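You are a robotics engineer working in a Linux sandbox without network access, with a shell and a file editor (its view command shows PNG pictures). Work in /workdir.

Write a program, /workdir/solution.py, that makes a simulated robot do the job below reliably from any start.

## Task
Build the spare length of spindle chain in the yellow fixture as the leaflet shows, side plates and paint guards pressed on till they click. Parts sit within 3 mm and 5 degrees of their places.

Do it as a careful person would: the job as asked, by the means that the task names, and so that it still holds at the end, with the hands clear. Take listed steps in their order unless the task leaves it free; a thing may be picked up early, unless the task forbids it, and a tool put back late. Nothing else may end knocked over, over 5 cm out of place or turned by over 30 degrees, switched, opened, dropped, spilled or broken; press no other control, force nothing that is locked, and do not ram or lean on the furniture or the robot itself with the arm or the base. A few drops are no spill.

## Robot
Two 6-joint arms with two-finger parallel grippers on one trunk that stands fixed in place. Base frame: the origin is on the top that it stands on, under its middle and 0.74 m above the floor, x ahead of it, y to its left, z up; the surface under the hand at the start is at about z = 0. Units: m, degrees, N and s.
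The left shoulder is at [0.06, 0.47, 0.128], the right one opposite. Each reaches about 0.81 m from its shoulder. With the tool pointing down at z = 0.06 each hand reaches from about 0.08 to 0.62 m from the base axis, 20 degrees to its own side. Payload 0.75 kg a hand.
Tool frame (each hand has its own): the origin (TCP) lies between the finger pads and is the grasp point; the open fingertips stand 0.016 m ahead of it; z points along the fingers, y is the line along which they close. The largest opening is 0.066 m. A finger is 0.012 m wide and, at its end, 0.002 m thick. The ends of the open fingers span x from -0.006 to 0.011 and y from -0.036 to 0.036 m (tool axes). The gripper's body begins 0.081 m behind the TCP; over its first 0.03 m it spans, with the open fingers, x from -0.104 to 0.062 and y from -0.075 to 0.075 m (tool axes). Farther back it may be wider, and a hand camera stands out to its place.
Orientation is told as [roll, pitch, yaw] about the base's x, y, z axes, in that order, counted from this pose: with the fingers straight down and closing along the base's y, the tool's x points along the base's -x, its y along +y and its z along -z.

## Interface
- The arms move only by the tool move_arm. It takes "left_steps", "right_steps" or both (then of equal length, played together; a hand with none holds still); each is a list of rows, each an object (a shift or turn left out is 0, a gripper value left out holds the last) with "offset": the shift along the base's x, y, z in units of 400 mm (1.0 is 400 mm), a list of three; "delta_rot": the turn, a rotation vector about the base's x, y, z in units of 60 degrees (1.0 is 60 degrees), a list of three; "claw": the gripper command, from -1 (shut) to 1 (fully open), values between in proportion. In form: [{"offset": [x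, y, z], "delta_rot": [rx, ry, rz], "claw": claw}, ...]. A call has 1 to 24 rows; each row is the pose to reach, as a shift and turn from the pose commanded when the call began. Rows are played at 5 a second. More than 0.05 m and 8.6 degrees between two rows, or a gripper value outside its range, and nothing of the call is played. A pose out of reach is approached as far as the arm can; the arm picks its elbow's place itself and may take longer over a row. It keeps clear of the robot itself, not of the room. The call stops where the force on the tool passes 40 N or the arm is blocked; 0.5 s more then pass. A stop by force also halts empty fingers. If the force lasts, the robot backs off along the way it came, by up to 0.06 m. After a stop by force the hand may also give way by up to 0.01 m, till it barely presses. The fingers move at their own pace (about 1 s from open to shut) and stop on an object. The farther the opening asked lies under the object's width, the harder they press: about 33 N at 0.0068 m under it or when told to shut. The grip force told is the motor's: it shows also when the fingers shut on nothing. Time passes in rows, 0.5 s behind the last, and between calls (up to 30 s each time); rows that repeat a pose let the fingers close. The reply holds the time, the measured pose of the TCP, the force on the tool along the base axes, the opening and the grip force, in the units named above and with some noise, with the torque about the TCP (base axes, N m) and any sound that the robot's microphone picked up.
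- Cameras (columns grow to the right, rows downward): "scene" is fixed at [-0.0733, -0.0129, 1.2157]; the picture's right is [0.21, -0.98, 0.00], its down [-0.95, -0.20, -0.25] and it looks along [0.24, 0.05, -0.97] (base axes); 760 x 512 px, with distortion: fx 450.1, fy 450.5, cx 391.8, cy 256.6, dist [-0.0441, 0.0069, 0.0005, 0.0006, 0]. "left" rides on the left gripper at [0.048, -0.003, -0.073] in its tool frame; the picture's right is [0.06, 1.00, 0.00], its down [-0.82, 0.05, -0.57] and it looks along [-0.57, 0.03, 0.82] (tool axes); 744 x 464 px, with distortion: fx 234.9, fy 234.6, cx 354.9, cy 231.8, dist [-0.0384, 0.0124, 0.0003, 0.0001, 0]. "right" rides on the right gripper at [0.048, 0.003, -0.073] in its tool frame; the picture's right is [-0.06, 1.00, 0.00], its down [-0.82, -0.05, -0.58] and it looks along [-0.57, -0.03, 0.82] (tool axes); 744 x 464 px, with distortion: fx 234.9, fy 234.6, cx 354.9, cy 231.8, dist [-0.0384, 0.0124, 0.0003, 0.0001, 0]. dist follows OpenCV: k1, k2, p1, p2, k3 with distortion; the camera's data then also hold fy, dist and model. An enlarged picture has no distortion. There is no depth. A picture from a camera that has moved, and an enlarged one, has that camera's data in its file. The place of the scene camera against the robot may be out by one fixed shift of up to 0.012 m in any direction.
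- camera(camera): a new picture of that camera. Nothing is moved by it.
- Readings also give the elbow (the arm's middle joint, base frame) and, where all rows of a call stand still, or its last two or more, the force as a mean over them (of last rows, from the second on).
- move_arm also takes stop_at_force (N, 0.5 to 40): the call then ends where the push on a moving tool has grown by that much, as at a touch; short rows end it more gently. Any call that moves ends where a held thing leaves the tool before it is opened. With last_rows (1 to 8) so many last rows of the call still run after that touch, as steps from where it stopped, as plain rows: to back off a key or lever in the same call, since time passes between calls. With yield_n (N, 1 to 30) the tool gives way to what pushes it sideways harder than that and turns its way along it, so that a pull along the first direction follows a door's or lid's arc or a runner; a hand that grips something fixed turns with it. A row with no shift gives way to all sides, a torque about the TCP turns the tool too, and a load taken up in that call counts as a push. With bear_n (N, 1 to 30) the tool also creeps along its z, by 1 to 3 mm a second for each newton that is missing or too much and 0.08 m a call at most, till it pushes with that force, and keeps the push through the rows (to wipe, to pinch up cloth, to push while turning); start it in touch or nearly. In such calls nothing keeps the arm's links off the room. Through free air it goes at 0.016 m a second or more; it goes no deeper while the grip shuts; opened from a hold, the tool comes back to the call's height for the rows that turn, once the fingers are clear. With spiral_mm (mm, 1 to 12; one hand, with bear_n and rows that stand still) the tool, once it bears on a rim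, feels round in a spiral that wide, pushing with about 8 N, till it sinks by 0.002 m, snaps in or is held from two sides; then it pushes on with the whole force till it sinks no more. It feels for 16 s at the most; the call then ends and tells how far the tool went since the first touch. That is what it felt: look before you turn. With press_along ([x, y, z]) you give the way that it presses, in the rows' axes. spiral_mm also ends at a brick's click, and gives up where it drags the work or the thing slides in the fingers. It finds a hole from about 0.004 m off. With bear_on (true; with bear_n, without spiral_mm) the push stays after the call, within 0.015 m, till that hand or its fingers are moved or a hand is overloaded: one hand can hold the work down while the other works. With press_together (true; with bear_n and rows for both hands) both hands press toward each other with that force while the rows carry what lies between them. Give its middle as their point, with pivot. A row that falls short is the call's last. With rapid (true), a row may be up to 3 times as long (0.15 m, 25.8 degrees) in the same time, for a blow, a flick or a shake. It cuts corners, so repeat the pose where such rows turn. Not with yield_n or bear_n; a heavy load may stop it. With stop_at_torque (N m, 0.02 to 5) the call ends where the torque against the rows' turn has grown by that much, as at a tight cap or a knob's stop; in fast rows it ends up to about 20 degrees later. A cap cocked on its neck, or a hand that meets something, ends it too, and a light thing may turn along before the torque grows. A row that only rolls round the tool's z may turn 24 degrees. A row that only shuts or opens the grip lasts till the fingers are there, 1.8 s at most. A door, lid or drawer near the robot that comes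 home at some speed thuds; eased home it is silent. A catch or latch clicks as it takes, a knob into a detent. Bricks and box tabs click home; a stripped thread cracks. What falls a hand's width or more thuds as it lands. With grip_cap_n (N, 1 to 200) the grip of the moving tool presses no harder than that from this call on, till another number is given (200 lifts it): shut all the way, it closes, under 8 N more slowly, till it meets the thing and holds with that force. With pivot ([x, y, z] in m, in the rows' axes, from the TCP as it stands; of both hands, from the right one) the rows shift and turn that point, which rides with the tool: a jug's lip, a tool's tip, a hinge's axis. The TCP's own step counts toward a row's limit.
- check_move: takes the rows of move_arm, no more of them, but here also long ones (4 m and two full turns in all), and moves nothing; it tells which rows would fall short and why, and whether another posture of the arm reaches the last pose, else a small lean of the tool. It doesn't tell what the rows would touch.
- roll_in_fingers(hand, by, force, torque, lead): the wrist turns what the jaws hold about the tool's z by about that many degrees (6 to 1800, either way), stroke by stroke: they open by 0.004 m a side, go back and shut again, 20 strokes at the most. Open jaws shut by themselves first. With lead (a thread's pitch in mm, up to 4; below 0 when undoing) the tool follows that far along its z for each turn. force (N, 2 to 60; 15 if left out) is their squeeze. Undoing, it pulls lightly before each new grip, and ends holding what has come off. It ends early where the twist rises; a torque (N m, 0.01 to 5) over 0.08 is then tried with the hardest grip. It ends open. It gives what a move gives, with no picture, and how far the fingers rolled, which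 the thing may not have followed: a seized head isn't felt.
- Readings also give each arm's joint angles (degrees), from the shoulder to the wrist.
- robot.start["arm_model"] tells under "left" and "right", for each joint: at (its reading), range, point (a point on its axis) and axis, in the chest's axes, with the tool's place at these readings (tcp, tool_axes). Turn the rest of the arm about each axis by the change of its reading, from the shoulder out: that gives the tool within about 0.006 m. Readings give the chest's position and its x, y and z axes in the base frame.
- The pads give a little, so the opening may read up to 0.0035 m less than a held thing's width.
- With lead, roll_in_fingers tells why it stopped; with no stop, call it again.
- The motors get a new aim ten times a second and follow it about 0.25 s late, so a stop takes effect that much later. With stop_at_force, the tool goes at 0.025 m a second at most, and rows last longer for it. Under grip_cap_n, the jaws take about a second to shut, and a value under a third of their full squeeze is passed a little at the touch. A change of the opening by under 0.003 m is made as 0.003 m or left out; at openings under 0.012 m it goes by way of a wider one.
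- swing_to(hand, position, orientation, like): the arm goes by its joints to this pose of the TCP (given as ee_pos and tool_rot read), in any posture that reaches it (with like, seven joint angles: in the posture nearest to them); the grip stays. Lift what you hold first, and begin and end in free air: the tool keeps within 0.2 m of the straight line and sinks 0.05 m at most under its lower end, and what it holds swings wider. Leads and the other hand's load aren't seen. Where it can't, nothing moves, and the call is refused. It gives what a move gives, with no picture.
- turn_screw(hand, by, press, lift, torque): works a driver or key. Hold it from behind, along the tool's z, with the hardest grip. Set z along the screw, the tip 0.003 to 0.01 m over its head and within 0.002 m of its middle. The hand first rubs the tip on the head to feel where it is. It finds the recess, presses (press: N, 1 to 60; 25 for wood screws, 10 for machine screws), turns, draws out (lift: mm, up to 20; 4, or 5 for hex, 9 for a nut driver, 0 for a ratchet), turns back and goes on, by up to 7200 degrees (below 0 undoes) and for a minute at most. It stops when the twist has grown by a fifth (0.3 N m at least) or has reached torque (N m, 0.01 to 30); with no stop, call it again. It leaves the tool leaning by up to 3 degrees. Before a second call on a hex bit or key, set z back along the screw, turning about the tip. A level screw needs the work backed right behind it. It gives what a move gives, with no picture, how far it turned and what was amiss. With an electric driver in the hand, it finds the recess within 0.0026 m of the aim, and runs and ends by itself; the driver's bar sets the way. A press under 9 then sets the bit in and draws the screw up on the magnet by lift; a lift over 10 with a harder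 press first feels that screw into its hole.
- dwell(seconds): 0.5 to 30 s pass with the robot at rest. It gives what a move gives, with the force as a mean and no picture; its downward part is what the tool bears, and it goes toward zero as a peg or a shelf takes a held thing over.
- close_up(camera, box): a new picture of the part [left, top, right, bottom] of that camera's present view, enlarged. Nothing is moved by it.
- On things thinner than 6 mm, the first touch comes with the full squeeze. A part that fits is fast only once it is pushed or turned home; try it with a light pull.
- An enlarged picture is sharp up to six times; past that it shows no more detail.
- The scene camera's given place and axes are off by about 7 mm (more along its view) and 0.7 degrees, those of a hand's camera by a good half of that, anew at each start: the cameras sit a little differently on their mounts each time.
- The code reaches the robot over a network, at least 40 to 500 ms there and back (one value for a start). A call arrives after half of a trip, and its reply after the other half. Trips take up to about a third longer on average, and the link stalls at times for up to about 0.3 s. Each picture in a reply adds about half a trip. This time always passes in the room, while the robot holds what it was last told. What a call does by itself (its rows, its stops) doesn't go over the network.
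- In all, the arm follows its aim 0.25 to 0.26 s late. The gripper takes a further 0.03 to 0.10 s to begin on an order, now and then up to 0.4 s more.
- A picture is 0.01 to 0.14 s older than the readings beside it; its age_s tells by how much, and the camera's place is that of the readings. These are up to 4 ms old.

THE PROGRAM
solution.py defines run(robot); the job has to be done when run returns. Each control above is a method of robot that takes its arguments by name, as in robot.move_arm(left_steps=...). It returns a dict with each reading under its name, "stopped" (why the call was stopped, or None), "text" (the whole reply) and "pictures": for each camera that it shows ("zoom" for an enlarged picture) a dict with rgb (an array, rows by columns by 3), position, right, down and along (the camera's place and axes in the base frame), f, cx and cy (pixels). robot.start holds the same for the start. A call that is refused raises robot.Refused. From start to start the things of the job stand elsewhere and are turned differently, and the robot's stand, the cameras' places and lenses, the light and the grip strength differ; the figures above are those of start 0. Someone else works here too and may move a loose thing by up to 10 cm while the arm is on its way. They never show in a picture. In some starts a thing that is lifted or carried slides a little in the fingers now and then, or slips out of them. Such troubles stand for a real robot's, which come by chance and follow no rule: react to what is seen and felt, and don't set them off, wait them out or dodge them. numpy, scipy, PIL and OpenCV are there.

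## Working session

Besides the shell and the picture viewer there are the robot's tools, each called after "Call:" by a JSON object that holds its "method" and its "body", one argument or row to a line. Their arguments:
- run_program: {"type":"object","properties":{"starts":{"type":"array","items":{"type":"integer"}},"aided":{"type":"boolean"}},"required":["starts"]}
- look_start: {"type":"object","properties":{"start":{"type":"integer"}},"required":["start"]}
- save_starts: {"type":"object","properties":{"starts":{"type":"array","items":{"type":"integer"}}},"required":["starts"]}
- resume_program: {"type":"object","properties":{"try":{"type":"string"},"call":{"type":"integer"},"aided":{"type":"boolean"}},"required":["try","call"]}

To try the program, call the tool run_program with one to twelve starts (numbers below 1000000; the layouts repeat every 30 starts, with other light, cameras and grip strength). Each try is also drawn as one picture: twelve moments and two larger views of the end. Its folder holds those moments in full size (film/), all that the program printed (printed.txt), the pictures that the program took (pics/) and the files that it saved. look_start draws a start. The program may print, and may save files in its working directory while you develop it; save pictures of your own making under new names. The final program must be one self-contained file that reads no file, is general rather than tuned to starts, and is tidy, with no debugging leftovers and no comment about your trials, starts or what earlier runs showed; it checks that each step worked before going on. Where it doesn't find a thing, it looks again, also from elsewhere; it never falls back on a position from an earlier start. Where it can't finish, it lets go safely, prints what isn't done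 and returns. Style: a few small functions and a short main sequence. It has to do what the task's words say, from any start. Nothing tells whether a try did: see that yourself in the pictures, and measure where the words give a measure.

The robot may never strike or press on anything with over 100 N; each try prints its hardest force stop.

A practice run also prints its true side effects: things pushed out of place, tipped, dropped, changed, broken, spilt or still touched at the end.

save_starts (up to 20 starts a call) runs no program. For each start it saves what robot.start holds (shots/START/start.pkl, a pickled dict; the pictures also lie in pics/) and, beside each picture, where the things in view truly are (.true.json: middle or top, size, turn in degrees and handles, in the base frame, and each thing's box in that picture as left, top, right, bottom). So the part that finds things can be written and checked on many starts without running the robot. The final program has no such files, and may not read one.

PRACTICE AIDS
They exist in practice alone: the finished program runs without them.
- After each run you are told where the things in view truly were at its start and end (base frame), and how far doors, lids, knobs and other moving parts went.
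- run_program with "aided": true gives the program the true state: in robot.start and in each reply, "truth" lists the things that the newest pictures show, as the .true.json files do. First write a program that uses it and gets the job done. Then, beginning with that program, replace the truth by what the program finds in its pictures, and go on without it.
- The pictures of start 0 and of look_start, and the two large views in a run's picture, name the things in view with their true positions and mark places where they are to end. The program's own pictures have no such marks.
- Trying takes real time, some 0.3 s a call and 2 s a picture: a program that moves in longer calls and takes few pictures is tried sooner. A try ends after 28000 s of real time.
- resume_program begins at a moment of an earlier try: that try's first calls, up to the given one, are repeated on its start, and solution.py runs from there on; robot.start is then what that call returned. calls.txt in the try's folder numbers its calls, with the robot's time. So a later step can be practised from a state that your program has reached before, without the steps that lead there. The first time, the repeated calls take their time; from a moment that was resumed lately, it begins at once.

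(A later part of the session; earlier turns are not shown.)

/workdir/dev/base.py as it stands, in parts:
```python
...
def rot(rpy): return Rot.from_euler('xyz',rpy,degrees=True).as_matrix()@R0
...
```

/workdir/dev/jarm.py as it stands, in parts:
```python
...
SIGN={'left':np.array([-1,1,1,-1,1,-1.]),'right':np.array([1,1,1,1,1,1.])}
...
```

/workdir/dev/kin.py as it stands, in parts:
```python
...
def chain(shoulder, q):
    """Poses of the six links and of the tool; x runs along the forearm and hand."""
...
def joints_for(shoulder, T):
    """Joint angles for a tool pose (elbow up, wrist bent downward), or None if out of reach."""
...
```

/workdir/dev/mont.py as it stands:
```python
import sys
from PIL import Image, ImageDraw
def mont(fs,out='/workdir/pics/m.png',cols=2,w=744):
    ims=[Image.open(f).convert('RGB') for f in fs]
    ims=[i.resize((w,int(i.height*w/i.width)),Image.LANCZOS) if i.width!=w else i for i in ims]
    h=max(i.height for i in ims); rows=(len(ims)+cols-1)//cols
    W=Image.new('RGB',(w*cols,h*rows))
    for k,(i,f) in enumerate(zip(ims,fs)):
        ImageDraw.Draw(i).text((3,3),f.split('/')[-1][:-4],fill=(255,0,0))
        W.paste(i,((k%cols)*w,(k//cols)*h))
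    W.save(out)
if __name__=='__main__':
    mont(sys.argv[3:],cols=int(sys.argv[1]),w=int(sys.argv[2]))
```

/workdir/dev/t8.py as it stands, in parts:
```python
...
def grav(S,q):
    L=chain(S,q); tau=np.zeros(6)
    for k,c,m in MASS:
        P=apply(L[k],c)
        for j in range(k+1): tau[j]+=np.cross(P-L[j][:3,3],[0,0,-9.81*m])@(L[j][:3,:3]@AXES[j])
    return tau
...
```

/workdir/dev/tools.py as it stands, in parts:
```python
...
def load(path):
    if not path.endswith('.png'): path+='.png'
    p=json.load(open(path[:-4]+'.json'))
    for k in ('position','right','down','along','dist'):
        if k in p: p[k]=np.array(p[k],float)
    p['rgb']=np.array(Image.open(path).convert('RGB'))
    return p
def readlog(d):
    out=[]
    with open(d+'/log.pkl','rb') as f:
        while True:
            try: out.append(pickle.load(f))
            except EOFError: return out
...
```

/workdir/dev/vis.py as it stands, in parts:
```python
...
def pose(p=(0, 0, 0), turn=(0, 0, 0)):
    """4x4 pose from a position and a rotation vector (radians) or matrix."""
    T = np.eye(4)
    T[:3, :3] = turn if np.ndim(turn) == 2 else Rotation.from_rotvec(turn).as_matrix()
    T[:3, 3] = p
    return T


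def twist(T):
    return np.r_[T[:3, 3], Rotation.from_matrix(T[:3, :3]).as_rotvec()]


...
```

```bash
cd /workdir/dev && cat > t14.py <<'EOF'
from tools import *
from jarm import *
np.set_printoptions(linewidth=220,suppress=True,precision=2)
S=np.array([.06,.47,.128])
for d in sorted(glob.glob('../runs/008*')):
    L=readlog(d); print(d,'wall',round(L[0][4]%10000),round(L[-1][4]%10000),L[-1][3]['time'])
for d in sorted(glob.glob('../runs/008*'))[:2]:
    H=pickle.load(open(d+'/hist.pkl','rb'))
    for k,(n,qs,r) in enumerate(H):
        if qs is None: print(r); q0=None; mode=r; continue
        if k<2: continue
        q=joints_for(S,pose(r['left_ee_pos'],rot(r['left_tool_rot'])))
        if k==2 or q0 is None: q0=qs[-1]
        if 'mode' in dir() and (d.endswith('1') and not d.endswith('11') or mode=='ramp' and k%2): print(n,round(r['time'],2),np.degrees(qs[-1]-q0),np.degrees(q-q0),np.array(r['left_ft_force']))
print(r['text'])
EOF
python3 t14.py
```

```text
../runs/008_start1 wall 3736 3859 63.9
../runs/008_start11 wall 3737 3889 83.5
../runs/008_start3 wall 3735 3863 68.8
../runs/008_start4 wall 3735 3884 73.5
../runs/008_start5 wall 3761 3881 66.5
../runs/008_start9 wall 3756 3887 70.7
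ramp
5 8.8 [0. 0. 0. 0. 0. 0.] [-0.09  0.49  0.75 -0.28  0.17 -0.12] [-1.4  2.2 -0.4]
6 9.7 [ 0.05  0.05 -0.05  0.05  0.05  0.05] [-0.08  0.52  0.72 -0.28  0.18 -0.11] [-1.2  2.4  0.7]
7 10.5 [ 0.1  0.1 -0.1  0.1  0.1  0.1] [-0.03  0.48  0.76 -0.08  0.1  -0.01] [-0.1  2.  -0.5]
8 11.3 [ 0.15  0.15 -0.15  0.15  0.15  0.15] [-0.02  0.5   0.72 -0.08  0.12 -0.  ] [-1.6  1.2  0.2]
9 12.1 [ 0.2  0.2 -0.2  0.2  0.2  0.2] [-0.02  0.52  0.69 -0.08  0.13 -0.01] [-1.7  1.8  0.2]
10 12.9 [ 0.25  0.25 -0.25  0.25  0.25  0.25] [ 0.07  0.51  0.66 -0.05 -0.05 -0.02] [-0.4  1.7  0.1]
11 13.7 [ 0.3  0.3 -0.3  0.3  0.3  0.3] [ 0.08  0.53  0.66 -0.05 -0.06 -0.01] [-0.5  0.8  0.5]
12 14.5 [ 0.35  0.35 -0.35  0.35  0.35  0.35] [ 0.09  0.55  0.63 -0.05 -0.05 -0.  ] [-0.9  0.5  0.5]
13 15.4 [ 0.4  0.4 -0.4  0.4  0.4  0.4] [ 0.11  0.77  0.6   0.45  0.22 -0.03] [-2.3  2.4 -0.6]
14 16.2 [ 0.45  0.45 -0.45  0.45  0.45  0.45] [0.14 0.82 0.5  0.39 0.39 0.03] [-1.3  2.5  0.2]
15 17.0 [ 0.5  0.5 -0.5  0.5  0.5  0.5] [0.3  0.82 0.48 0.39 0.41 0.09] [-1.3  2.2 -0.4]
16 17.8 [ 0.55  0.55 -0.55  0.55  0.55  0.55] [0.31 0.84 0.44 0.39 0.43 0.1 ] [-0.7  2.3 -1. ]
17 18.6 [ 0.6  0.6 -0.6  0.6  0.6  0.6] [0.43 0.88 0.39 0.4  0.43 0.22] [-1.4  2.3 -0.1]
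18 19.4 [ 0.65  0.65 -0.65  0.65  0.65  0.65] [0.45 0.91 0.34 0.4  0.46 0.24] [-0.6  2.   0. ]
19 20.2 [ 0.7  0.7 -0.7  0.7  0.7  0.7] [0.5  0.98 0.34 0.4  0.39 0.38] [-1.4  2.5 -0.9]
20 21.0 [ 0.75  0.75 -0.75  0.75  0.75  0.75] [0.52 1.18 0.23 0.87 0.66 0.37] [-0.3  1.4 -0.5]
21 21.8 [ 0.45  0.45 -0.45  0.45  0.45  0.45] [0.52 1.24 0.06 0.51 0.69 0.38] [ 0.2  1.4 -0.3]
22 22.6 [ 0.4  0.4 -0.4  0.4  0.4  0.4] [0.52 1.28 0.01 0.51 0.71 0.38] [-0.2  0.8 -0.5]
23 23.4 [ 0.35  0.75 -0.35  0.35  0.35  0.35] [ 0.53  1.32 -0.09  0.5   0.44  0.39] [ 0.5 -0.6  0.2]
24 24.2 [ 0.3   0.65 -0.3   0.3   0.3   0.3 ] [ 0.54  1.29 -0.01  0.46  0.31  0.41] [0.5 0.1 1.3]
25 25.0 [ 0.25  0.55 -0.25  0.25  0.25  0.25] [ 0.4   1.32 -0.01  0.5   0.36  0.36] [ 0.3  0.6 -0.2]
26 25.8 [ 0.2   0.45 -0.2   0.2   0.2   0.2 ] [0.39 1.32 0.   0.5  0.35 0.35] [ 0.2 -0.1  0.7]
27 26.6 [ 0.15  0.35 -0.15  0.15  0.15  0.15] [ 0.45  1.26  0.24  0.2  -0.04  0.39] [ 1.1 -1.6  1. ]
28 27.4 [ 0.1   0.25 -0.1   0.1   0.1   0.1 ] [ 0.33  1.28  0.27  0.2  -0.09  0.37] [ 0.9 -1.4  0.7]
29 28.2 [ 0.05  0.15 -0.05  0.05  0.05  0.05] [0.3  1.29 0.26 0.23 0.01 0.33] [ 0.6 -0.6 -0.6]
30 29.0 [0.   0.05 0.   0.   0.   0.  ] [0.2  1.25 0.27 0.23 0.03 0.23] [ 0.6 -0.6  0.7]
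31 29.9 [-0.05 -0.05  0.05 -0.05 -0.05 -0.05] [ 0.17  1.2   0.32 -0.01  0.01  0.17] [ 0.5 -2.4 -1.4]
32 30.7 [-0.1  -0.15  0.1  -0.1  -0.1  -0.1 ] [ 0.16  1.18  0.36 -0.01 -0.01  0.16] [ 0.6 -1.2 -0.6]
33 31.6 [-0.15 -0.25  0.15 -0.15 -0.15 -0.15] [ 0.19  1.21  0.3  -0.1   0.06  0.21] [ 1.9 -1.6  0.6]
34 32.4 [-0.2  -0.35  0.2  -0.2  -0.2  -0.2 ] [ 0.11  1.1   0.49 -0.08 -0.24  0.13] [ 1.1 -3.5 -0.2]
35 33.2 [-0.25 -0.45  0.25 -0.25 -0.25 -0.25] [ 0.04  1.05  0.51 -0.08 -0.23  0.05] [ 0.3 -2.8 -0.2]
36 34.0 [-0.3  -0.55  0.3  -0.3  -0.3  -0.3 ] [-0.08  1.05  0.49 -0.08 -0.19  0.03] [ 1.2 -2.7 -1. ]
37 34.8 [-0.35 -0.65  0.35 -0.35 -0.35 -0.35] [-0.1   1.03  0.48 -0.08 -0.18  0.02] [ 1.1 -1.3 -0.4]
38 35.6 [-0.4  -0.75  0.4  -0.4  -0.4  -0.4 ] [-0.23  0.72  0.59 -0.13 -0.38 -0.11] [ 0.9 -2.9  0.8]
39 36.4 [-0.45 -0.85  0.45 -0.45 -0.45 -0.45] [-0.24  0.7   0.62 -0.13 -0.39 -0.12] [ 0.6 -2.4  0.9]
40 37.2 [-0.5  -0.95  0.5  -0.5  -0.5  -0.5 ] [-0.33  0.64  0.65 -0.13 -0.36 -0.21] [ 0.1 -1.8 -0.1]
41 38.0 [-0.55 -1.05  0.55 -0.55 -0.55 -0.55] [-0.43  0.64  0.66 -0.23 -0.33 -0.27] [ 1.7 -2.8  0.2]
42 38.8 [-0.6  -1.15  0.6  -0.6  -0.6  -0.6 ] [-0.43  0.49  0.73 -0.63 -0.44 -0.27] [ 0.4 -2.2 -0.4]
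43 39.6 [-0.65 -1.25  0.65 -0.65 -0.65 -0.65] [-0.42  0.32  0.71 -0.66 -0.35 -0.25] [ 1.4 -1.6  0.2]
44 40.4 [-0.7  -1.35  0.7  -0.7  -0.7  -0.7 ] [-0.42  0.03  0.89 -0.7  -0.64 -0.25] [ 1.1 -3.  -0.5]
45 41.2 [-0.75 -1.45  0.75 -0.75 -0.75 -0.75] [-0.42  0.02  0.88 -0.7  -0.63 -0.25] [ 0.5 -1.8  0.8]
46 42.0 [-0.8  -1.55  0.8  -0.8  -0.8  -0.8 ] [-0.43  0.06  0.83 -0.73 -0.39 -0.24] [ 0.5 -1.7  0. ]
47 42.8 [-0.85 -1.65  0.85 -0.85 -0.85 -0.85] [-0.58 -0.28  1.05 -0.71 -0.81 -0.3 ] [ 0.8 -3.2 -0.1]
48 43.6 [-0.9  -1.75  0.9  -0.9  -0.9  -0.9 ] [-0.63 -0.36  1.13 -0.74 -0.9  -0.34] [ 1.2 -2.2  0.3]
dyn
49 46.0 [0. 0. 0. 0. 0. 0.] [-0.32  1.31  0.82 -0.05 -0.2  -0.2 ] [-0.2 -0.2 -0.6]
50 47.2 [ 0.  0.  0. 21.  0.  0.] [-0.32  1.18  0.57 20.28  0.35  0.05] [ 0.1 -1.  -1.9]
51 48.0 [ 0.  0.  0. 21.  0.  0.] [-0.3   1.15  0.56 20.51  0.35  0.13] [-0.3 -0.7 -0.6]
52 48.8 [ 0.  0.  0. 21.  0.  0.] [-0.3   1.15  0.54 20.51  0.36  0.14] [ 0.6 -0.4 -0.8]
53 50.0 [0. 0. 0. 0. 0. 0.] [-0.27  1.1   0.53  0.63  0.07  0.1 ] [ 0.6 -0.1 -1.2]
54 50.8 [0. 0. 0. 0. 0. 0.] [-0.27  1.12  0.48  0.18  0.09  0.04] [ 0.  -0.2 -1.1]
55 51.6 [0. 0. 0. 0. 0. 0.] [-0.24  1.06  0.53  0.14  0.01  0.06] [-0.1 -1.8 -1. ]
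56 52.9 [12.  0.  0.  0.  0.  0.] [11.85  1.38  0.07 -0.08  0.16  0.27] [ 1.5 -1.5  0.7]
57 53.7 [12.  0.  0.  0.  0.  0.] [11.85  1.35  0.09 -0.08  0.17  0.17] [ 1.1 -2.  -0.8]
58 54.9 [0. 0. 0. 0. 0. 0.] [ 0.24  0.83  0.52  0.09 -0.06  0.04] [ 0.1  0.  -0.5]
59 55.7 [0. 0. 0. 0. 0. 0.] [ 0.24  0.83  0.52  0.09 -0.06  0.04] [ 0.4 -1.   0.5]
60 56.9 [ 0.  0.  0.  0. 21.  0.] [ 0.21  0.85  0.51 -0.08 20.74  0.12] [ 0.3  1.1 -1.2]
61 57.7 [ 0.  0.  0.  0. 21.  0.] [ 0.22  0.82  0.54 -0.07 20.95  0.17] [-0.4  0.7 -0.4]
62 59.0 [0. 0. 0. 0. 0. 0.] [0.2  0.86 0.41 0.04 0.62 0.01] [-0.5 -0.3  0.4]
63 59.8 [0. 0. 0. 0. 0. 0.] [ 0.17  0.8   0.45  0.13  0.36 -0.03] [ 0.1  1.8 -0.4]
64 61.0 [ 0.  0.  0.  0.  0. 24.] [ 0.11  0.77  0.48  0.12  0.16 23.41] [0.3 0.  0.2]
65 61.8 [ 0.  0.  0.  0.  0. 24.] [ 0.09  0.78  0.47  0.13  0.16 23.69] [-0.3  0.8  0.2]
66 63.1 [0. 0. 0. 0. 0. 0.] [0.07 0.77 0.47 0.15 0.15 0.58] [ 0.  -0.9 -0.7]
67 63.9 [0. 0. 0. 0. 0. 0.] [0.1  0.76 0.48 0.14 0.15 0.2 ] [-0.2 -0.6  0.5]
ramp
5 9.8 [0. 0. 0. 0. 0. 0.] [-0.06  0.41  0.55 -0.12  0.29 -0.33] [-0.2  1.4  0.7]
7 12.0 [ 0.1  0.1 -0.1  0.1  0.1  0.1] [-0.05  0.49  0.49 -0.12  0.27 -0.22] [-1.5  1.5  0.2]
9 14.3 [ 0.2  0.2 -0.2  0.2  0.2  0.2] [-0.02  0.5   0.48 -0.15  0.17 -0.09] [-0.3 -0.1  1. ]
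11 16.5 [ 0.3  0.3 -0.3  0.3  0.3  0.3] [-0.02  0.65  0.42  0.31  0.14 -0.02] [ 0.4  0.1 -0.1]
13 18.7 [ 0.4  0.4 -0.4  0.4  0.4  0.4] [-0.01  0.84  0.32  0.35  0.46 -0.01] [-0.6  2.8  0. ]
15 20.9 [ 0.5  0.5 -0.5  0.5  0.5  0.5] [0.02 0.94 0.18 0.39 0.58 0.01] [-0.7  2.6  0.2]
17 23.1 [ 0.6  0.6 -0.6  0.6  0.6  0.6] [0.29 0.97 0.16 0.36 0.48 0.29] [-1.   0.2  0.4]
19 25.2 [ 0.7  0.7 -0.7  0.7  0.7  0.7] [0.5  1.06 0.08 0.31 0.6  0.51] [-1.   2.4 -0.3]
21 27.4 [ 0.45  0.45 -0.45  0.45  0.45  0.45] [ 0.47  1.17 -0.01  0.46  0.42  0.44] [1.1 0.5 0.3]
23 29.6 [ 0.35  0.75 -0.35  0.35  0.35  0.35] [ 0.47  1.18 -0.01  0.36  0.13  0.46] [-0.3  0.   1. ]
25 32.0 [ 0.25  0.55 -0.25  0.25  0.25  0.25] [0.39 1.24 0.05 0.36 0.01 0.38] [0.9 0.  0.8]
27 34.2 [ 0.15  0.35 -0.15  0.15  0.15  0.15] [0.26 1.23 0.07 0.39 0.1  0.25] [-0.3 -0.5  0.5]
29 36.5 [ 0.05  0.15 -0.05  0.05  0.05  0.05] [ 0.25  1.25  0.08 -0.    0.21  0.34] [ 1.8 -2.3  0.4]
31 38.7 [-0.05 -0.05  0.05 -0.05 -0.05 -0.05] [ 0.23  1.23  0.13 -0.    0.17  0.32] [ 0.6 -1.1  0.2]
33 40.9 [-0.15 -0.25  0.15 -0.15 -0.15 -0.15] [ 0.11  1.16  0.22 -0.04  0.05  0.22] [-1.  -2.1  0. ]
35 43.1 [-0.25 -0.45  0.25 -0.25 -0.25 -0.25] [ 0.08  1.12  0.27 -0.04  0.04  0.18] [ 1.1 -1.6  0. ]
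37 45.3 [-0.35 -0.65  0.35 -0.35 -0.35 -0.35] [-0.11  0.76  0.64 -0.26 -0.52  0.05] [ 0.9 -2.9 -0.2]
39 47.5 [-0.45 -0.85  0.45 -0.45 -0.45 -0.45] [-0.1   0.72  0.64 -0.32 -0.36  0.08] [ 1.2 -1.6 -0.4]
41 49.7 [-0.55 -1.05  0.55 -0.55 -0.55 -0.55] [-0.27  0.69  0.58 -0.25 -0.08 -0.11] [ 2.  -0.8 -0.3]
43 51.9 [-0.65 -1.25  0.65 -0.65 -0.65 -0.65] [-0.27  0.44  0.59 -0.59 -0.15 -0.42] [ 1.5 -2.3  0.1]
45 54.1 [-0.75 -1.45  0.75 -0.75 -0.75 -0.75] [-0.29  0.07  0.96 -0.86 -0.59 -0.47] [ 1.  -1.9  0.1]
47 56.4 [-0.85 -1.65  0.85 -0.85 -0.85 -0.85] [-0.51  0.02  0.94 -0.87 -0.53 -0.59] [ 1.6 -3.  -0.6]
dyn
time: 83.5
left_ee_pos: [0.221, 0.1511, 0.2127]
left_tool_rot: [1.1, 0.5, -0.4]
left_ft_force: [0.1, 1.4, 0.0]
left_mean force: [-0.02, 0.27, -0.29]
left_ft_torque: [0.02, 0.0, -0.05]
left_finger_gap: 0.0661
left_gripper_force: 0.2
left_joint angles: [63.2, 0.5, 0.0, 92.4, 0.0, 88.4, 62.8]
left_elbow: [0.0879, 0.4151, 0.428]
right_ee_pos: [0.3194, -0.3602, 0.245]
right_tool_rot: [-0.5, 0.9, 0.0]
right_ft_force: [0.4, 0.0, 0.5]
right_mean force: [-0.1, 0.15, -0.08]
right_ft_torque: [-0.02, 0.01, 0.0]
right_finger_gap: 0.0661
right_gripper_force: 0.0
right_joint angles: [23.0, -13.9, 0.0, 101.8, -0.1, 93.2, 23.0]
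right_elbow: [0.0469, -0.4759, 0.434]
left joints allow a turn about the tool's z of: [230.0, -110.0]
chest position: [-0.0001, 0.0001, 0.128]
chest axes: [[1.0, 0.0, 0.0], [0.0, 1.0, 0.0], [0.0, 0.0, 1.0]]
```

```bash
cd /workdir/dev && cat > t14.py <<'EOF'
from tools import *
from jarm import *
np.set_printoptions(linewidth=220,suppress=True,precision=2)
S=np.array([.06,.47,.128])
for d in sorted(glob.glob('../runs/008*'))[2:3]:
    H=pickle.load(open(d+'/hist.pkl','rb')); T0=None
    for k,(n,qs,r) in enumerate(H):
        if qs is None and r=='dyn': break
        if qs is None or k<2: continue
        T=pose(r['left_ee_pos'],rot(r['left_tool_rot'])); C=chain(S,qs[-1])[-1]; j=np.array(r['left_joint angles'])
        if T0 is None: T0,C0,j0=T,C,j; print(r['left_ee_pos'],r['left_tool_rot'],j)
        print(n,(C-C0)[:3,3]*1000,(T-T0)[:3,3]*1000,np.degrees(twist(C@inv(C0))[3:]),np.degrees(twist(T@inv(T0))[3:]),(j-j0)[[0,1,3,4,5,6]]*SIGN['left'])
EOF
python3 t14.py
```

```text
[0.1989, 0.0823, 0.1237] [1.3, 0.5, 0.1] [70.2 13.5  0.  92.4  0.1 75.4 70.3]
5 [0. 0. 0.] [0. 0. 0.] [-0.  0. -0.] [ 0. -0. -0.] [-0.  0.  0. -0.  0. -0.]
6 [ 0.52  0.11 -0.11] [ 0.2 -0.3 -0.1] [ 0.06 -0.03 -0.01] [-0.1 -0.   0. ] [-0.   0.   0.  -0.   0.   0.1]
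7 [ 1.04  0.23 -0.22] [ 0.2 -0.4 -0.1] [ 0.13 -0.06 -0.03] [-0.1 -0.   0. ] [-0.   0.   0.  -0.  -0.1  0.1]
8 [ 1.57  0.35 -0.33] [ 0.5 -0.3 -0.1] [ 0.19 -0.08 -0.04] [-0.1 -0.  -0.2] [-0.   0.   0.  -0.  -0.1  0.2]
9 [ 2.09  0.46 -0.43] [1.4 0.9 0. ] [ 0.25 -0.11 -0.05] [ 0.2 -0.3 -0.2] [-0.   0.   0.   0.3  0.2  0.3]
10 [ 2.61  0.58 -0.54] [1.5 0.9 0.1] [ 0.32 -0.14 -0.06] [ 0.2 -0.3 -0.2] [-0.   0.1  0.   0.3  0.2  0.3]
11 [ 3.13  0.7  -0.65] [1.5 0.9 0. ] [ 0.38 -0.17 -0.08] [ 0.2 -0.3 -0.2] [-0.   0.1  0.   0.3  0.1  0.3]
12 [ 3.66  0.82 -0.76] [1.6 0.7 0. ] [ 0.45 -0.2  -0.09] [ 0.1 -0.3 -0.2] [-0.   0.1 -0.1  0.3  0.1  0.3]
13 [ 4.18  0.94 -0.87] [ 1.7  0.7 -0.1] [ 0.51 -0.22 -0.1 ] [ 0.1 -0.3 -0.2] [-0.   0.1 -0.1  0.3  0.1  0.3]
14 [ 4.7   1.06 -0.97] [ 2.2  0.7 -0.2] [ 0.57 -0.25 -0.11] [ 0.2 -0.3 -0.2] [ 0.1  0.2 -0.1  0.4  0.1  0.3]
15 [ 5.22  1.18 -1.08] [ 3.6  1.2 -0.3] [ 0.64 -0.28 -0.13] [ 0.2 -0.3 -0.1] [ 0.3  0.2 -0.1  0.4  0.1  0.4]
16 [ 5.74  1.3  -1.19] [ 4.4  1.4 -0.7] [ 0.7  -0.31 -0.14] [ 0.3 -0.5 -0.2] [ 0.3  0.2 -0.1  0.7  0.1  0.4]
17 [ 6.27  1.43 -1.3 ] [ 4.5  1.4 -1. ] [ 0.77 -0.33 -0.15] [ 0.4 -0.5 -0.2] [ 0.3  0.2 -0.1  0.7  0.1  0.4]
18 [ 6.79  1.55 -1.4 ] [ 4.5  1.3 -1. ] [ 0.83 -0.36 -0.16] [ 0.4 -0.5 -0.2] [ 0.3  0.3 -0.1  0.7  0.1  0.4]
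19 [ 7.31  1.67 -1.51] [ 4.8  1.1 -2. ] [ 0.89 -0.39 -0.18] [ 0.5 -0.5 -0.2] [ 0.3  0.4 -0.2  0.7  0.1  0.4]
20 [ 7.83  1.8  -1.62] [ 6.1  1.4 -2.1] [ 0.96 -0.42 -0.19] [ 0.4 -0.5 -0.1] [ 0.5  0.4 -0.2  0.7  0.1  0.4]
21 [ 4.7   1.06 -0.97] [ 6.3  1.4 -2.1] [ 0.57 -0.25 -0.11] [ 0.4 -0.5 -0. ] [ 0.5  0.4 -0.2  0.7  0.1  0.5]
22 [ 4.18  0.94 -0.87] [ 6.2  1.4 -2.1] [ 0.51 -0.22 -0.1 ] [ 0.4 -0.5 -0.1] [ 0.5  0.4 -0.2  0.7  0.1  0.5]
23 [ 3.66  0.82 -3.66] [ 6.   1.1 -2.1] [ 0.82 -0.06 -0.09] [ 0.3 -0.5 -0.1] [ 0.5  0.5 -0.2  0.6  0.   0.4]
24 [ 3.13  0.7  -3.18] [ 5.   1.7 -3.2] [ 0.71 -0.05 -0.08] [ 0.6 -0.2 -0. ] [ 0.5  0.6 -0.2  0.5  0.2  0.4]
25 [ 2.61  0.58 -2.71] [ 4.8  2.  -3.2] [ 0.6  -0.04 -0.06] [ 0.8  -0.2  -0.01] [ 0.5  0.6 -0.2  0.5  0.3  0.4]
26 [ 2.09  0.46 -2.24] [ 4.5  0.2 -3.5] [ 0.49 -0.03 -0.05] [ 0.4 -0.4 -0.1] [ 0.3  0.6 -0.2  0.5 -0.1  0.3]
27 [ 1.57  0.34 -1.77] [ 4.4  0.3 -3.5] [ 0.38 -0.02 -0.04] [ 0.4 -0.3 -0.1] [ 0.3  0.6 -0.2  0.5 -0.1  0.3]
28 [ 1.05  0.23 -1.3 ] [ 4.4  0.3 -3.5] [ 0.27 -0.01 -0.03] [ 0.4 -0.3 -0.1] [ 0.3  0.6 -0.2  0.5 -0.1  0.3]
29 [ 0.52  0.11 -0.83] [ 2.9 -0.2 -3.3] [ 0.16  0.01 -0.01] [ 0.3  0.  -0. ] [ 0.3  0.6 -0.2  0.1 -0.1  0.3]
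30 [ 0.   -0.   -0.36] [ 3.4 -0.7 -3.4] [ 0.05  0.02 -0.  ] [ 0.1 -0.1 -0. ] [ 0.3  0.6 -0.1  0.2 -0.3  0.3]
31 [-0.52 -0.11  0.11] [ 2.5 -0.9 -3.4] [-0.06  0.03  0.01] [ 0.1 -0.1 -0. ] [ 0.1  0.6 -0.1  0.2 -0.3  0.2]
32 [-1.05 -0.23  0.58] [ 2.  -1.6 -3.6] [-0.17  0.04  0.03] [ 0. -0. -0.] [ 0.1  0.6 -0.1 -0.  -0.4  0.2]
33 [-1.57 -0.34  1.05] [ 1.8 -1.2 -4. ] [-0.28  0.05  0.04] [ 0. -0. -0.] [ 0.1  0.6  0.  -0.  -0.5  0.2]
34 [-2.09 -0.45  1.52] [ 1.6 -1.2 -4. ] [-0.39  0.06  0.05] [ 0. -0. -0.] [ 0.1  0.5  0.  -0.  -0.5  0.2]
35 [-2.62 -0.55  1.99] [ 1.2 -1.1 -4. ] [-0.51  0.08  0.06] [ 0. -0. -0.] [ 0.1  0.5  0.1 -0.  -0.5  0.2]
36 [-3.14 -0.66  2.46] [ 0.8 -0.8 -3.8] [-0.62  0.09  0.08] [ 0.1  0.1 -0.1] [-0.   0.5  0.1 -0.  -0.4  0.2]
37 [-3.66 -0.77  2.93] [ 0.  -1.4 -2.2] [-0.73  0.1   0.09] [-0.4 -0.1 -0.1] [-0.1  0.2  0.3 -0.  -0.7  0.1]
38 [-4.19 -0.87  3.4 ] [-0.2 -1.3 -2.2] [-0.84  0.12  0.1 ] [-0.4 -0.1 -0.1] [-0.2  0.1  0.3 -0.  -0.7 -0. ]
39 [-4.71 -0.97  3.87] [-0.5 -1.3 -2.2] [-0.95  0.13  0.12] [-0.4 -0.1 -0.1] [-0.2  0.1  0.3 -0.  -0.7 -0. ]
40 [-5.24 -1.08  4.34] [-2.1 -1.4 -2.2] [-1.06  0.14  0.13] [-0.3 -0.1 -0.1] [-0.4  0.1  0.4 -0.  -0.7 -0.2]
41 [-5.76 -1.18  4.81] [-2.2 -0.7 -1.4] [-1.17  0.16  0.14] [-0.3 -0.1 -0.1] [-0.4 -0.1  0.4 -0.  -0.6 -0.2]
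42 [-6.29 -1.28  5.28] [-2.8 -2.1 -0.2] [-1.28  0.17  0.15] [-0.8  -0.1  -0.09] [-0.5 -0.2  0.4 -0.1 -0.8 -0.3]
43 [-6.81 -1.38  5.75] [-3.7 -2.2  0. ] [-1.39  0.18  0.17] [-0.9   0.1   0.01] [-0.5 -0.3  0.4 -0.4 -0.8 -0.3]
44 [-7.34 -1.47  6.22] [-3.8 -2.2  0. ] [-1.5   0.2   0.18] [-0.9   0.1   0.01] [-0.5 -0.3  0.4 -0.4 -0.8 -0.3]
45 [-7.86 -1.57  6.69] [-4.  -2.2  1.5] [-1.61  0.21  0.19] [-1.3  -0.    0.01] [-0.5 -0.7  0.7 -0.4 -1.2 -0.3]
46 [-8.39 -1.67  7.16] [-4.1 -2.1  1.4] [-1.72  0.23  0.21] [-1.3  -0.    0.01] [-0.5 -0.7  0.7 -0.4 -1.2 -0.3]
47 [-8.92 -1.76  7.63] [-4.3 -2.   1.9] [-1.83  0.24  0.22] [-1.3  -0.    0.01] [-0.5 -0.8  0.8 -0.4 -1.1 -0.3]
48 [-9.44 -1.85  8.1 ] [-4.7 -1.7  2.3] [-1.94  0.26  0.23] [-1.3  -0.    0.01] [-0.5 -0.8  0.8 -0.4 -1.1 -0.3]
```

```bash
cd /workdir && for d in runs/00[2-6]*; do echo $d $(ls $d/pics | grep png | sed 's/.png//' | tr '\n' ' '); done; python3 dev/mont.py 4 372 $(ls runs/006*/pics/*.png | head -24)
```

```text
runs/002_start2 000_left 000_right 000_scene 002_scene 003_zoom 004_zoom 005_zoom 006_zoom 007_zoom 008_zoom 009_zoom 010_zoom 011_zoom 012_zoom 013_zoom
runs/003_start2 000_left 000_right 000_scene
runs/004_start2 000_left 000_right 000_scene 062_left 064_left 067_left 069_left 072_left 074_left 077_left 079_left 082_left 084_left 086_left 088_left 091_left 092_zoom 093_zoom 094_zoom 095_zoom
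runs/005_start10 000_left 000_right 000_scene 001_zoom 002_zoom 003_zoom 004_zoom 005_zoom 006_zoom 007_zoom 008_zoom 009_zoom 010_zoom 011_zoom 012_zoom 013_zoom 014_zoom 015_zoom 016_zoom
runs/006_start10 000_left 000_right 000_scene 006_scene 007_zoom 008_zoom 011_scene 012_zoom 013_zoom 017_scene 018_zoom 019_zoom 023_zoom 025_right 027_zoom 028_right 031_zoom 032_right
```

View /workdir/pics/m.png

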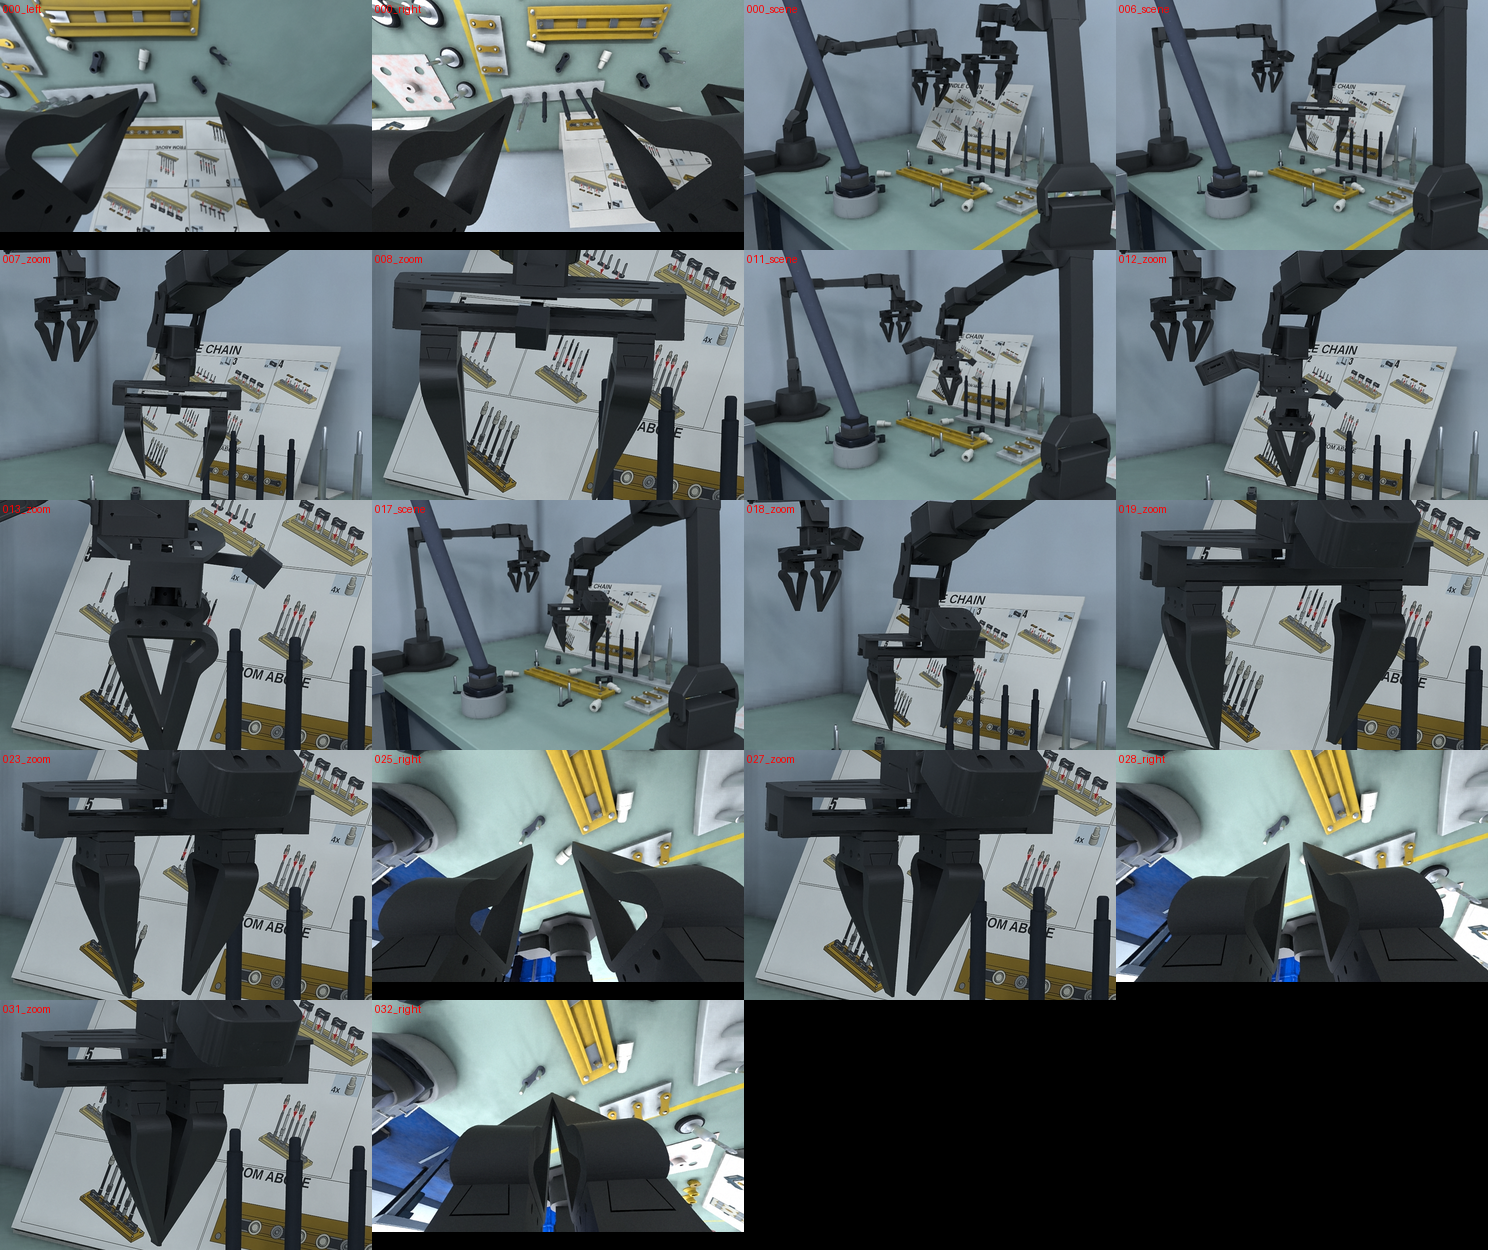

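```bash
cd /workdir && python3 dev/mont.py 3 600 shots/{7,8,13,16}/pics/*scene.png shots/{3,5}/pics/*right.png; ls shots/7/pics
```

```text
000_left.json
000_left.png
000_left.true.json
000_right.json
000_right.png
000_right.true.json
000_scene.json
000_scene.png
000_scene.true.json
```

View /workdir/pics/m.png

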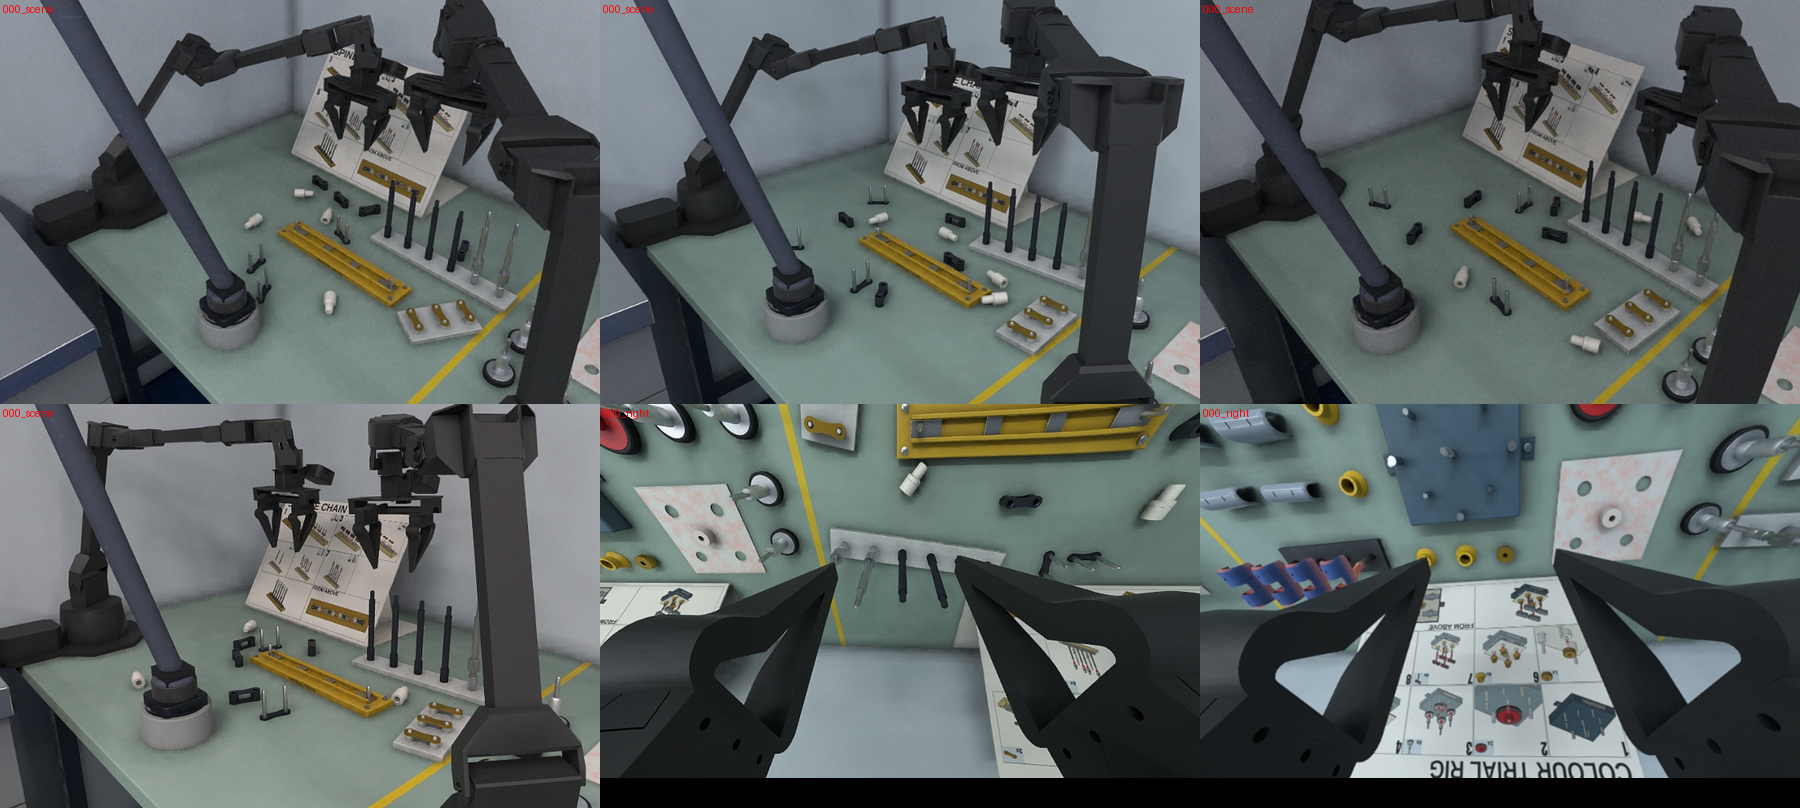

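```bash
cd /workdir
cd dev && cat > t15.py <<'EOF'
from tools import *
from jarm import *
from t8 import grav
np.set_printoptions(linewidth=220,suppress=True,precision=2)
for d in sorted(glob.glob('../runs/007*')):
    F,HH=pickle.load(open(d+'/hist.pkl','rb'))
    for s,H in HH.items():
        S=np.array([.06,.47 if s=='left' else -.47,.128]); X=[]
        for n,qs,r in H:
            if qs is None: break
            if len(qs)<9: continue
            q=joints_for(S,pose(r[s+'_ee_pos'],rot(r[s+'_tool_rot']))); dq=qs[-1]-qs[0]
            X.append(np.c_[np.degrees(q-qs[-1]),grav(S,q),np.tanh(dq/0.02),np.ones(6)])
        X=np.array(X); out=[]
        for j in range(6):
            A=X[:,j,1:3]; c=np.linalg.lstsq(A,X[:,j,0],rcond=None)[0]; out.append('%.2f %.2f (%.2f)'%(*c,(A@c-X[:,j,0]).std()))
        print(d[-7:],s,len(X),' | '.join(out))
print(abs(X[:,:,1]).mean(0),X[:,:,1].std(0))
EOF
python3 t15.py
cat > t16.py <<'EOF'
from tools import *
from kin import *
data=pickle.load(open('cal.pkl','rb'))
for k in data:
    print(k,[(o['f'].split('/')[-1][:3],round(o['sc'],2)) for o in data[k]])
EOF
python3 t16.py; cd ..; python3 dev/mont.py 4 450 runs/007_start12/pics/{0[1-5]*left,1[2-9]*right}.png
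```

```text
_start1 left 20 0.00 -0.23 (0.09) | 0.17 -0.60 (0.12) | 0.16 -0.49 (0.14) | 0.63 -0.12 (0.13) | 0.36 -0.16 (0.16) | 3.62 -0.33 (0.15)
_start1 right 20 0.00 -0.28 (0.11) | 0.14 -0.75 (0.30) | 0.21 -0.51 (0.54) | 0.75 -0.13 (0.16) | -0.02 -0.10 (0.34) | 2.83 -0.31 (0.17)
start12 left 18 0.00 -0.15 (0.10) | 0.15 -0.63 (0.24) | 0.17 -0.41 (0.43) | 0.11 -0.07 (0.10) | -0.26 -0.24 (0.24) | 8.65 -0.35 (0.20)
start12 right 18 0.00 -0.30 (0.13) | 0.15 -0.73 (0.20) | 0.24 -0.66 (0.78) | 0.43 -0.13 (0.14) | -0.15 -0.27 (0.39) | 2.73 -0.25 (0.19)
_start8 left 18 0.00 -0.29 (0.09) | 0.17 -0.65 (0.30) | 0.15 -0.51 (0.56) | 0.73 -0.08 (0.11) | 0.59 -0.17 (0.33) | -1.55 -0.38 (0.18)
_start8 right 19 0.00 -0.32 (0.15) | 0.16 -0.69 (0.27) | 0.19 -0.47 (0.44) | 0.84 -0.09 (0.14) | 0.31 -0.12 (0.27) | -1.11 -0.24 (0.21)
[0.   6.01 3.4  0.18 0.12 0.02] [0.   1.2  0.15 0.2  0.13 0.02]
('_start1', 'left') [('012', np.float64(0.75)), ('016', np.float64(0.68)), ('019', np.float64(0.76)), ('021', np.float64(0.79)), ('024', np.float64(0.76)), ('028', np.float64(0.77)), ('030', np.float64(0.72)), ('033', np.float64(0.61)), ('035', np.float64(0.77)), ('038', np.float64(0.58)), ('042', np.float64(0.62)), ('045', np.float64(0.75)), ('047', np.float64(0.77)), ('050', np.float64(0.78)), ('052', np.float64(0.62)), ('055', np.float64(0.73))]
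('_start1', 'right') [('121', np.float64(0.78)), ('123', np.float64(0.77)), ('125', np.float64(0.41)), ('128', np.float64(0.39)), ('130', np.float64(0.76)), ('132', np.float64(0.64)), ('136', np.float64(0.8)), ('139', np.float64(0.76)), ('143', np.float64(0.78)), ('145', np.float64(0.42)), ('148', np.float64(0.73)), ('150', np.float64(0.78)), ('152', np.float64(0.8)), ('156', np.float64(0.81)), ('159', np.float64(0.79)), ('163', np.float64(0.8))]
('start12', 'left') [('012', np.float64(0.84)), ('016', np.float64(0.75)), ('020', np.float64(0.83)), ('022', np.float64(0.79)), ('025', np.float64(0.81)), ('027', np.float64(0.79)), ('030', np.float64(0.8)), ('033', np.float64(0.63)), ('035', np.float64(0.77)), ('038', np.float64(0.79)), ('040', np.float64(0.78)), ('044', np.float64(0.71)), ('046', np.float64(0.77)), ('049', np.float64(0.83)), ('051', np.float64(0.7)), ('055', np.float64(0.69))]
('start12', 'right') [('121', np.float64(0.8)), ('124', np.float64(0.82)), ('127', np.float64(0.83)), ('129', np.float64(0.68)), ('131', np.float64(0.79)), ('134', np.float64(0.75)), ('136', np.float64(0.78)), ('140', np.float64(0.59)), ('144', np.float64(0.64)), ('146', np.float64(0.69)), ('148', np.float64(0.71)), ('151', np.float64(0.76)), ('153', np.float64(0.78)), ('155', np.float64(0.79)), ('158', np.float64(0.78)), ('160', np.float64(0.74))]
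('_start8', 'left') [('012', np.float64(0.78)), ('015', np.float64(0.8)), ('017', np.float64(0.63)), ('020', np.float64(0.63)), ('023', np.float64(0.77)), ('025', np.float64(0.78)), ('028', np.float64(0.72)), ('031', np.float64(0.81)), ('033', np.float64(0.74)), ('036', np.float64(0.73)), ('039', np.float64(0.78)), ('043', np.float64(0.77)), ('046', np.float64(0.55)), ('048', np.float64(0.73)), ('052', np.float64(0.79)), ('056', np.float64(0.63))]
('_start8', 'right') [('123', np.float64(0.8)), ('125', np.float64(0.8)), ('127', np.float64(0.79)), ('131', np.float64(0.79)), ('133', np.float64(0.66)), ('137', np.float64(0.76)), ('140', np.float64(0.63)), ('144', np.float64(0.81)), ('146', np.float64(0.8)), ('150', np.float64(0.77)), ('153', np.float64(0.59)), ('155', np.float64(0.77)), ('159', np.float64(0.69)), ('161', np.float64(0.72)), ('165', np.float64(0.62)), ('167', np.float64(0.7))]
```

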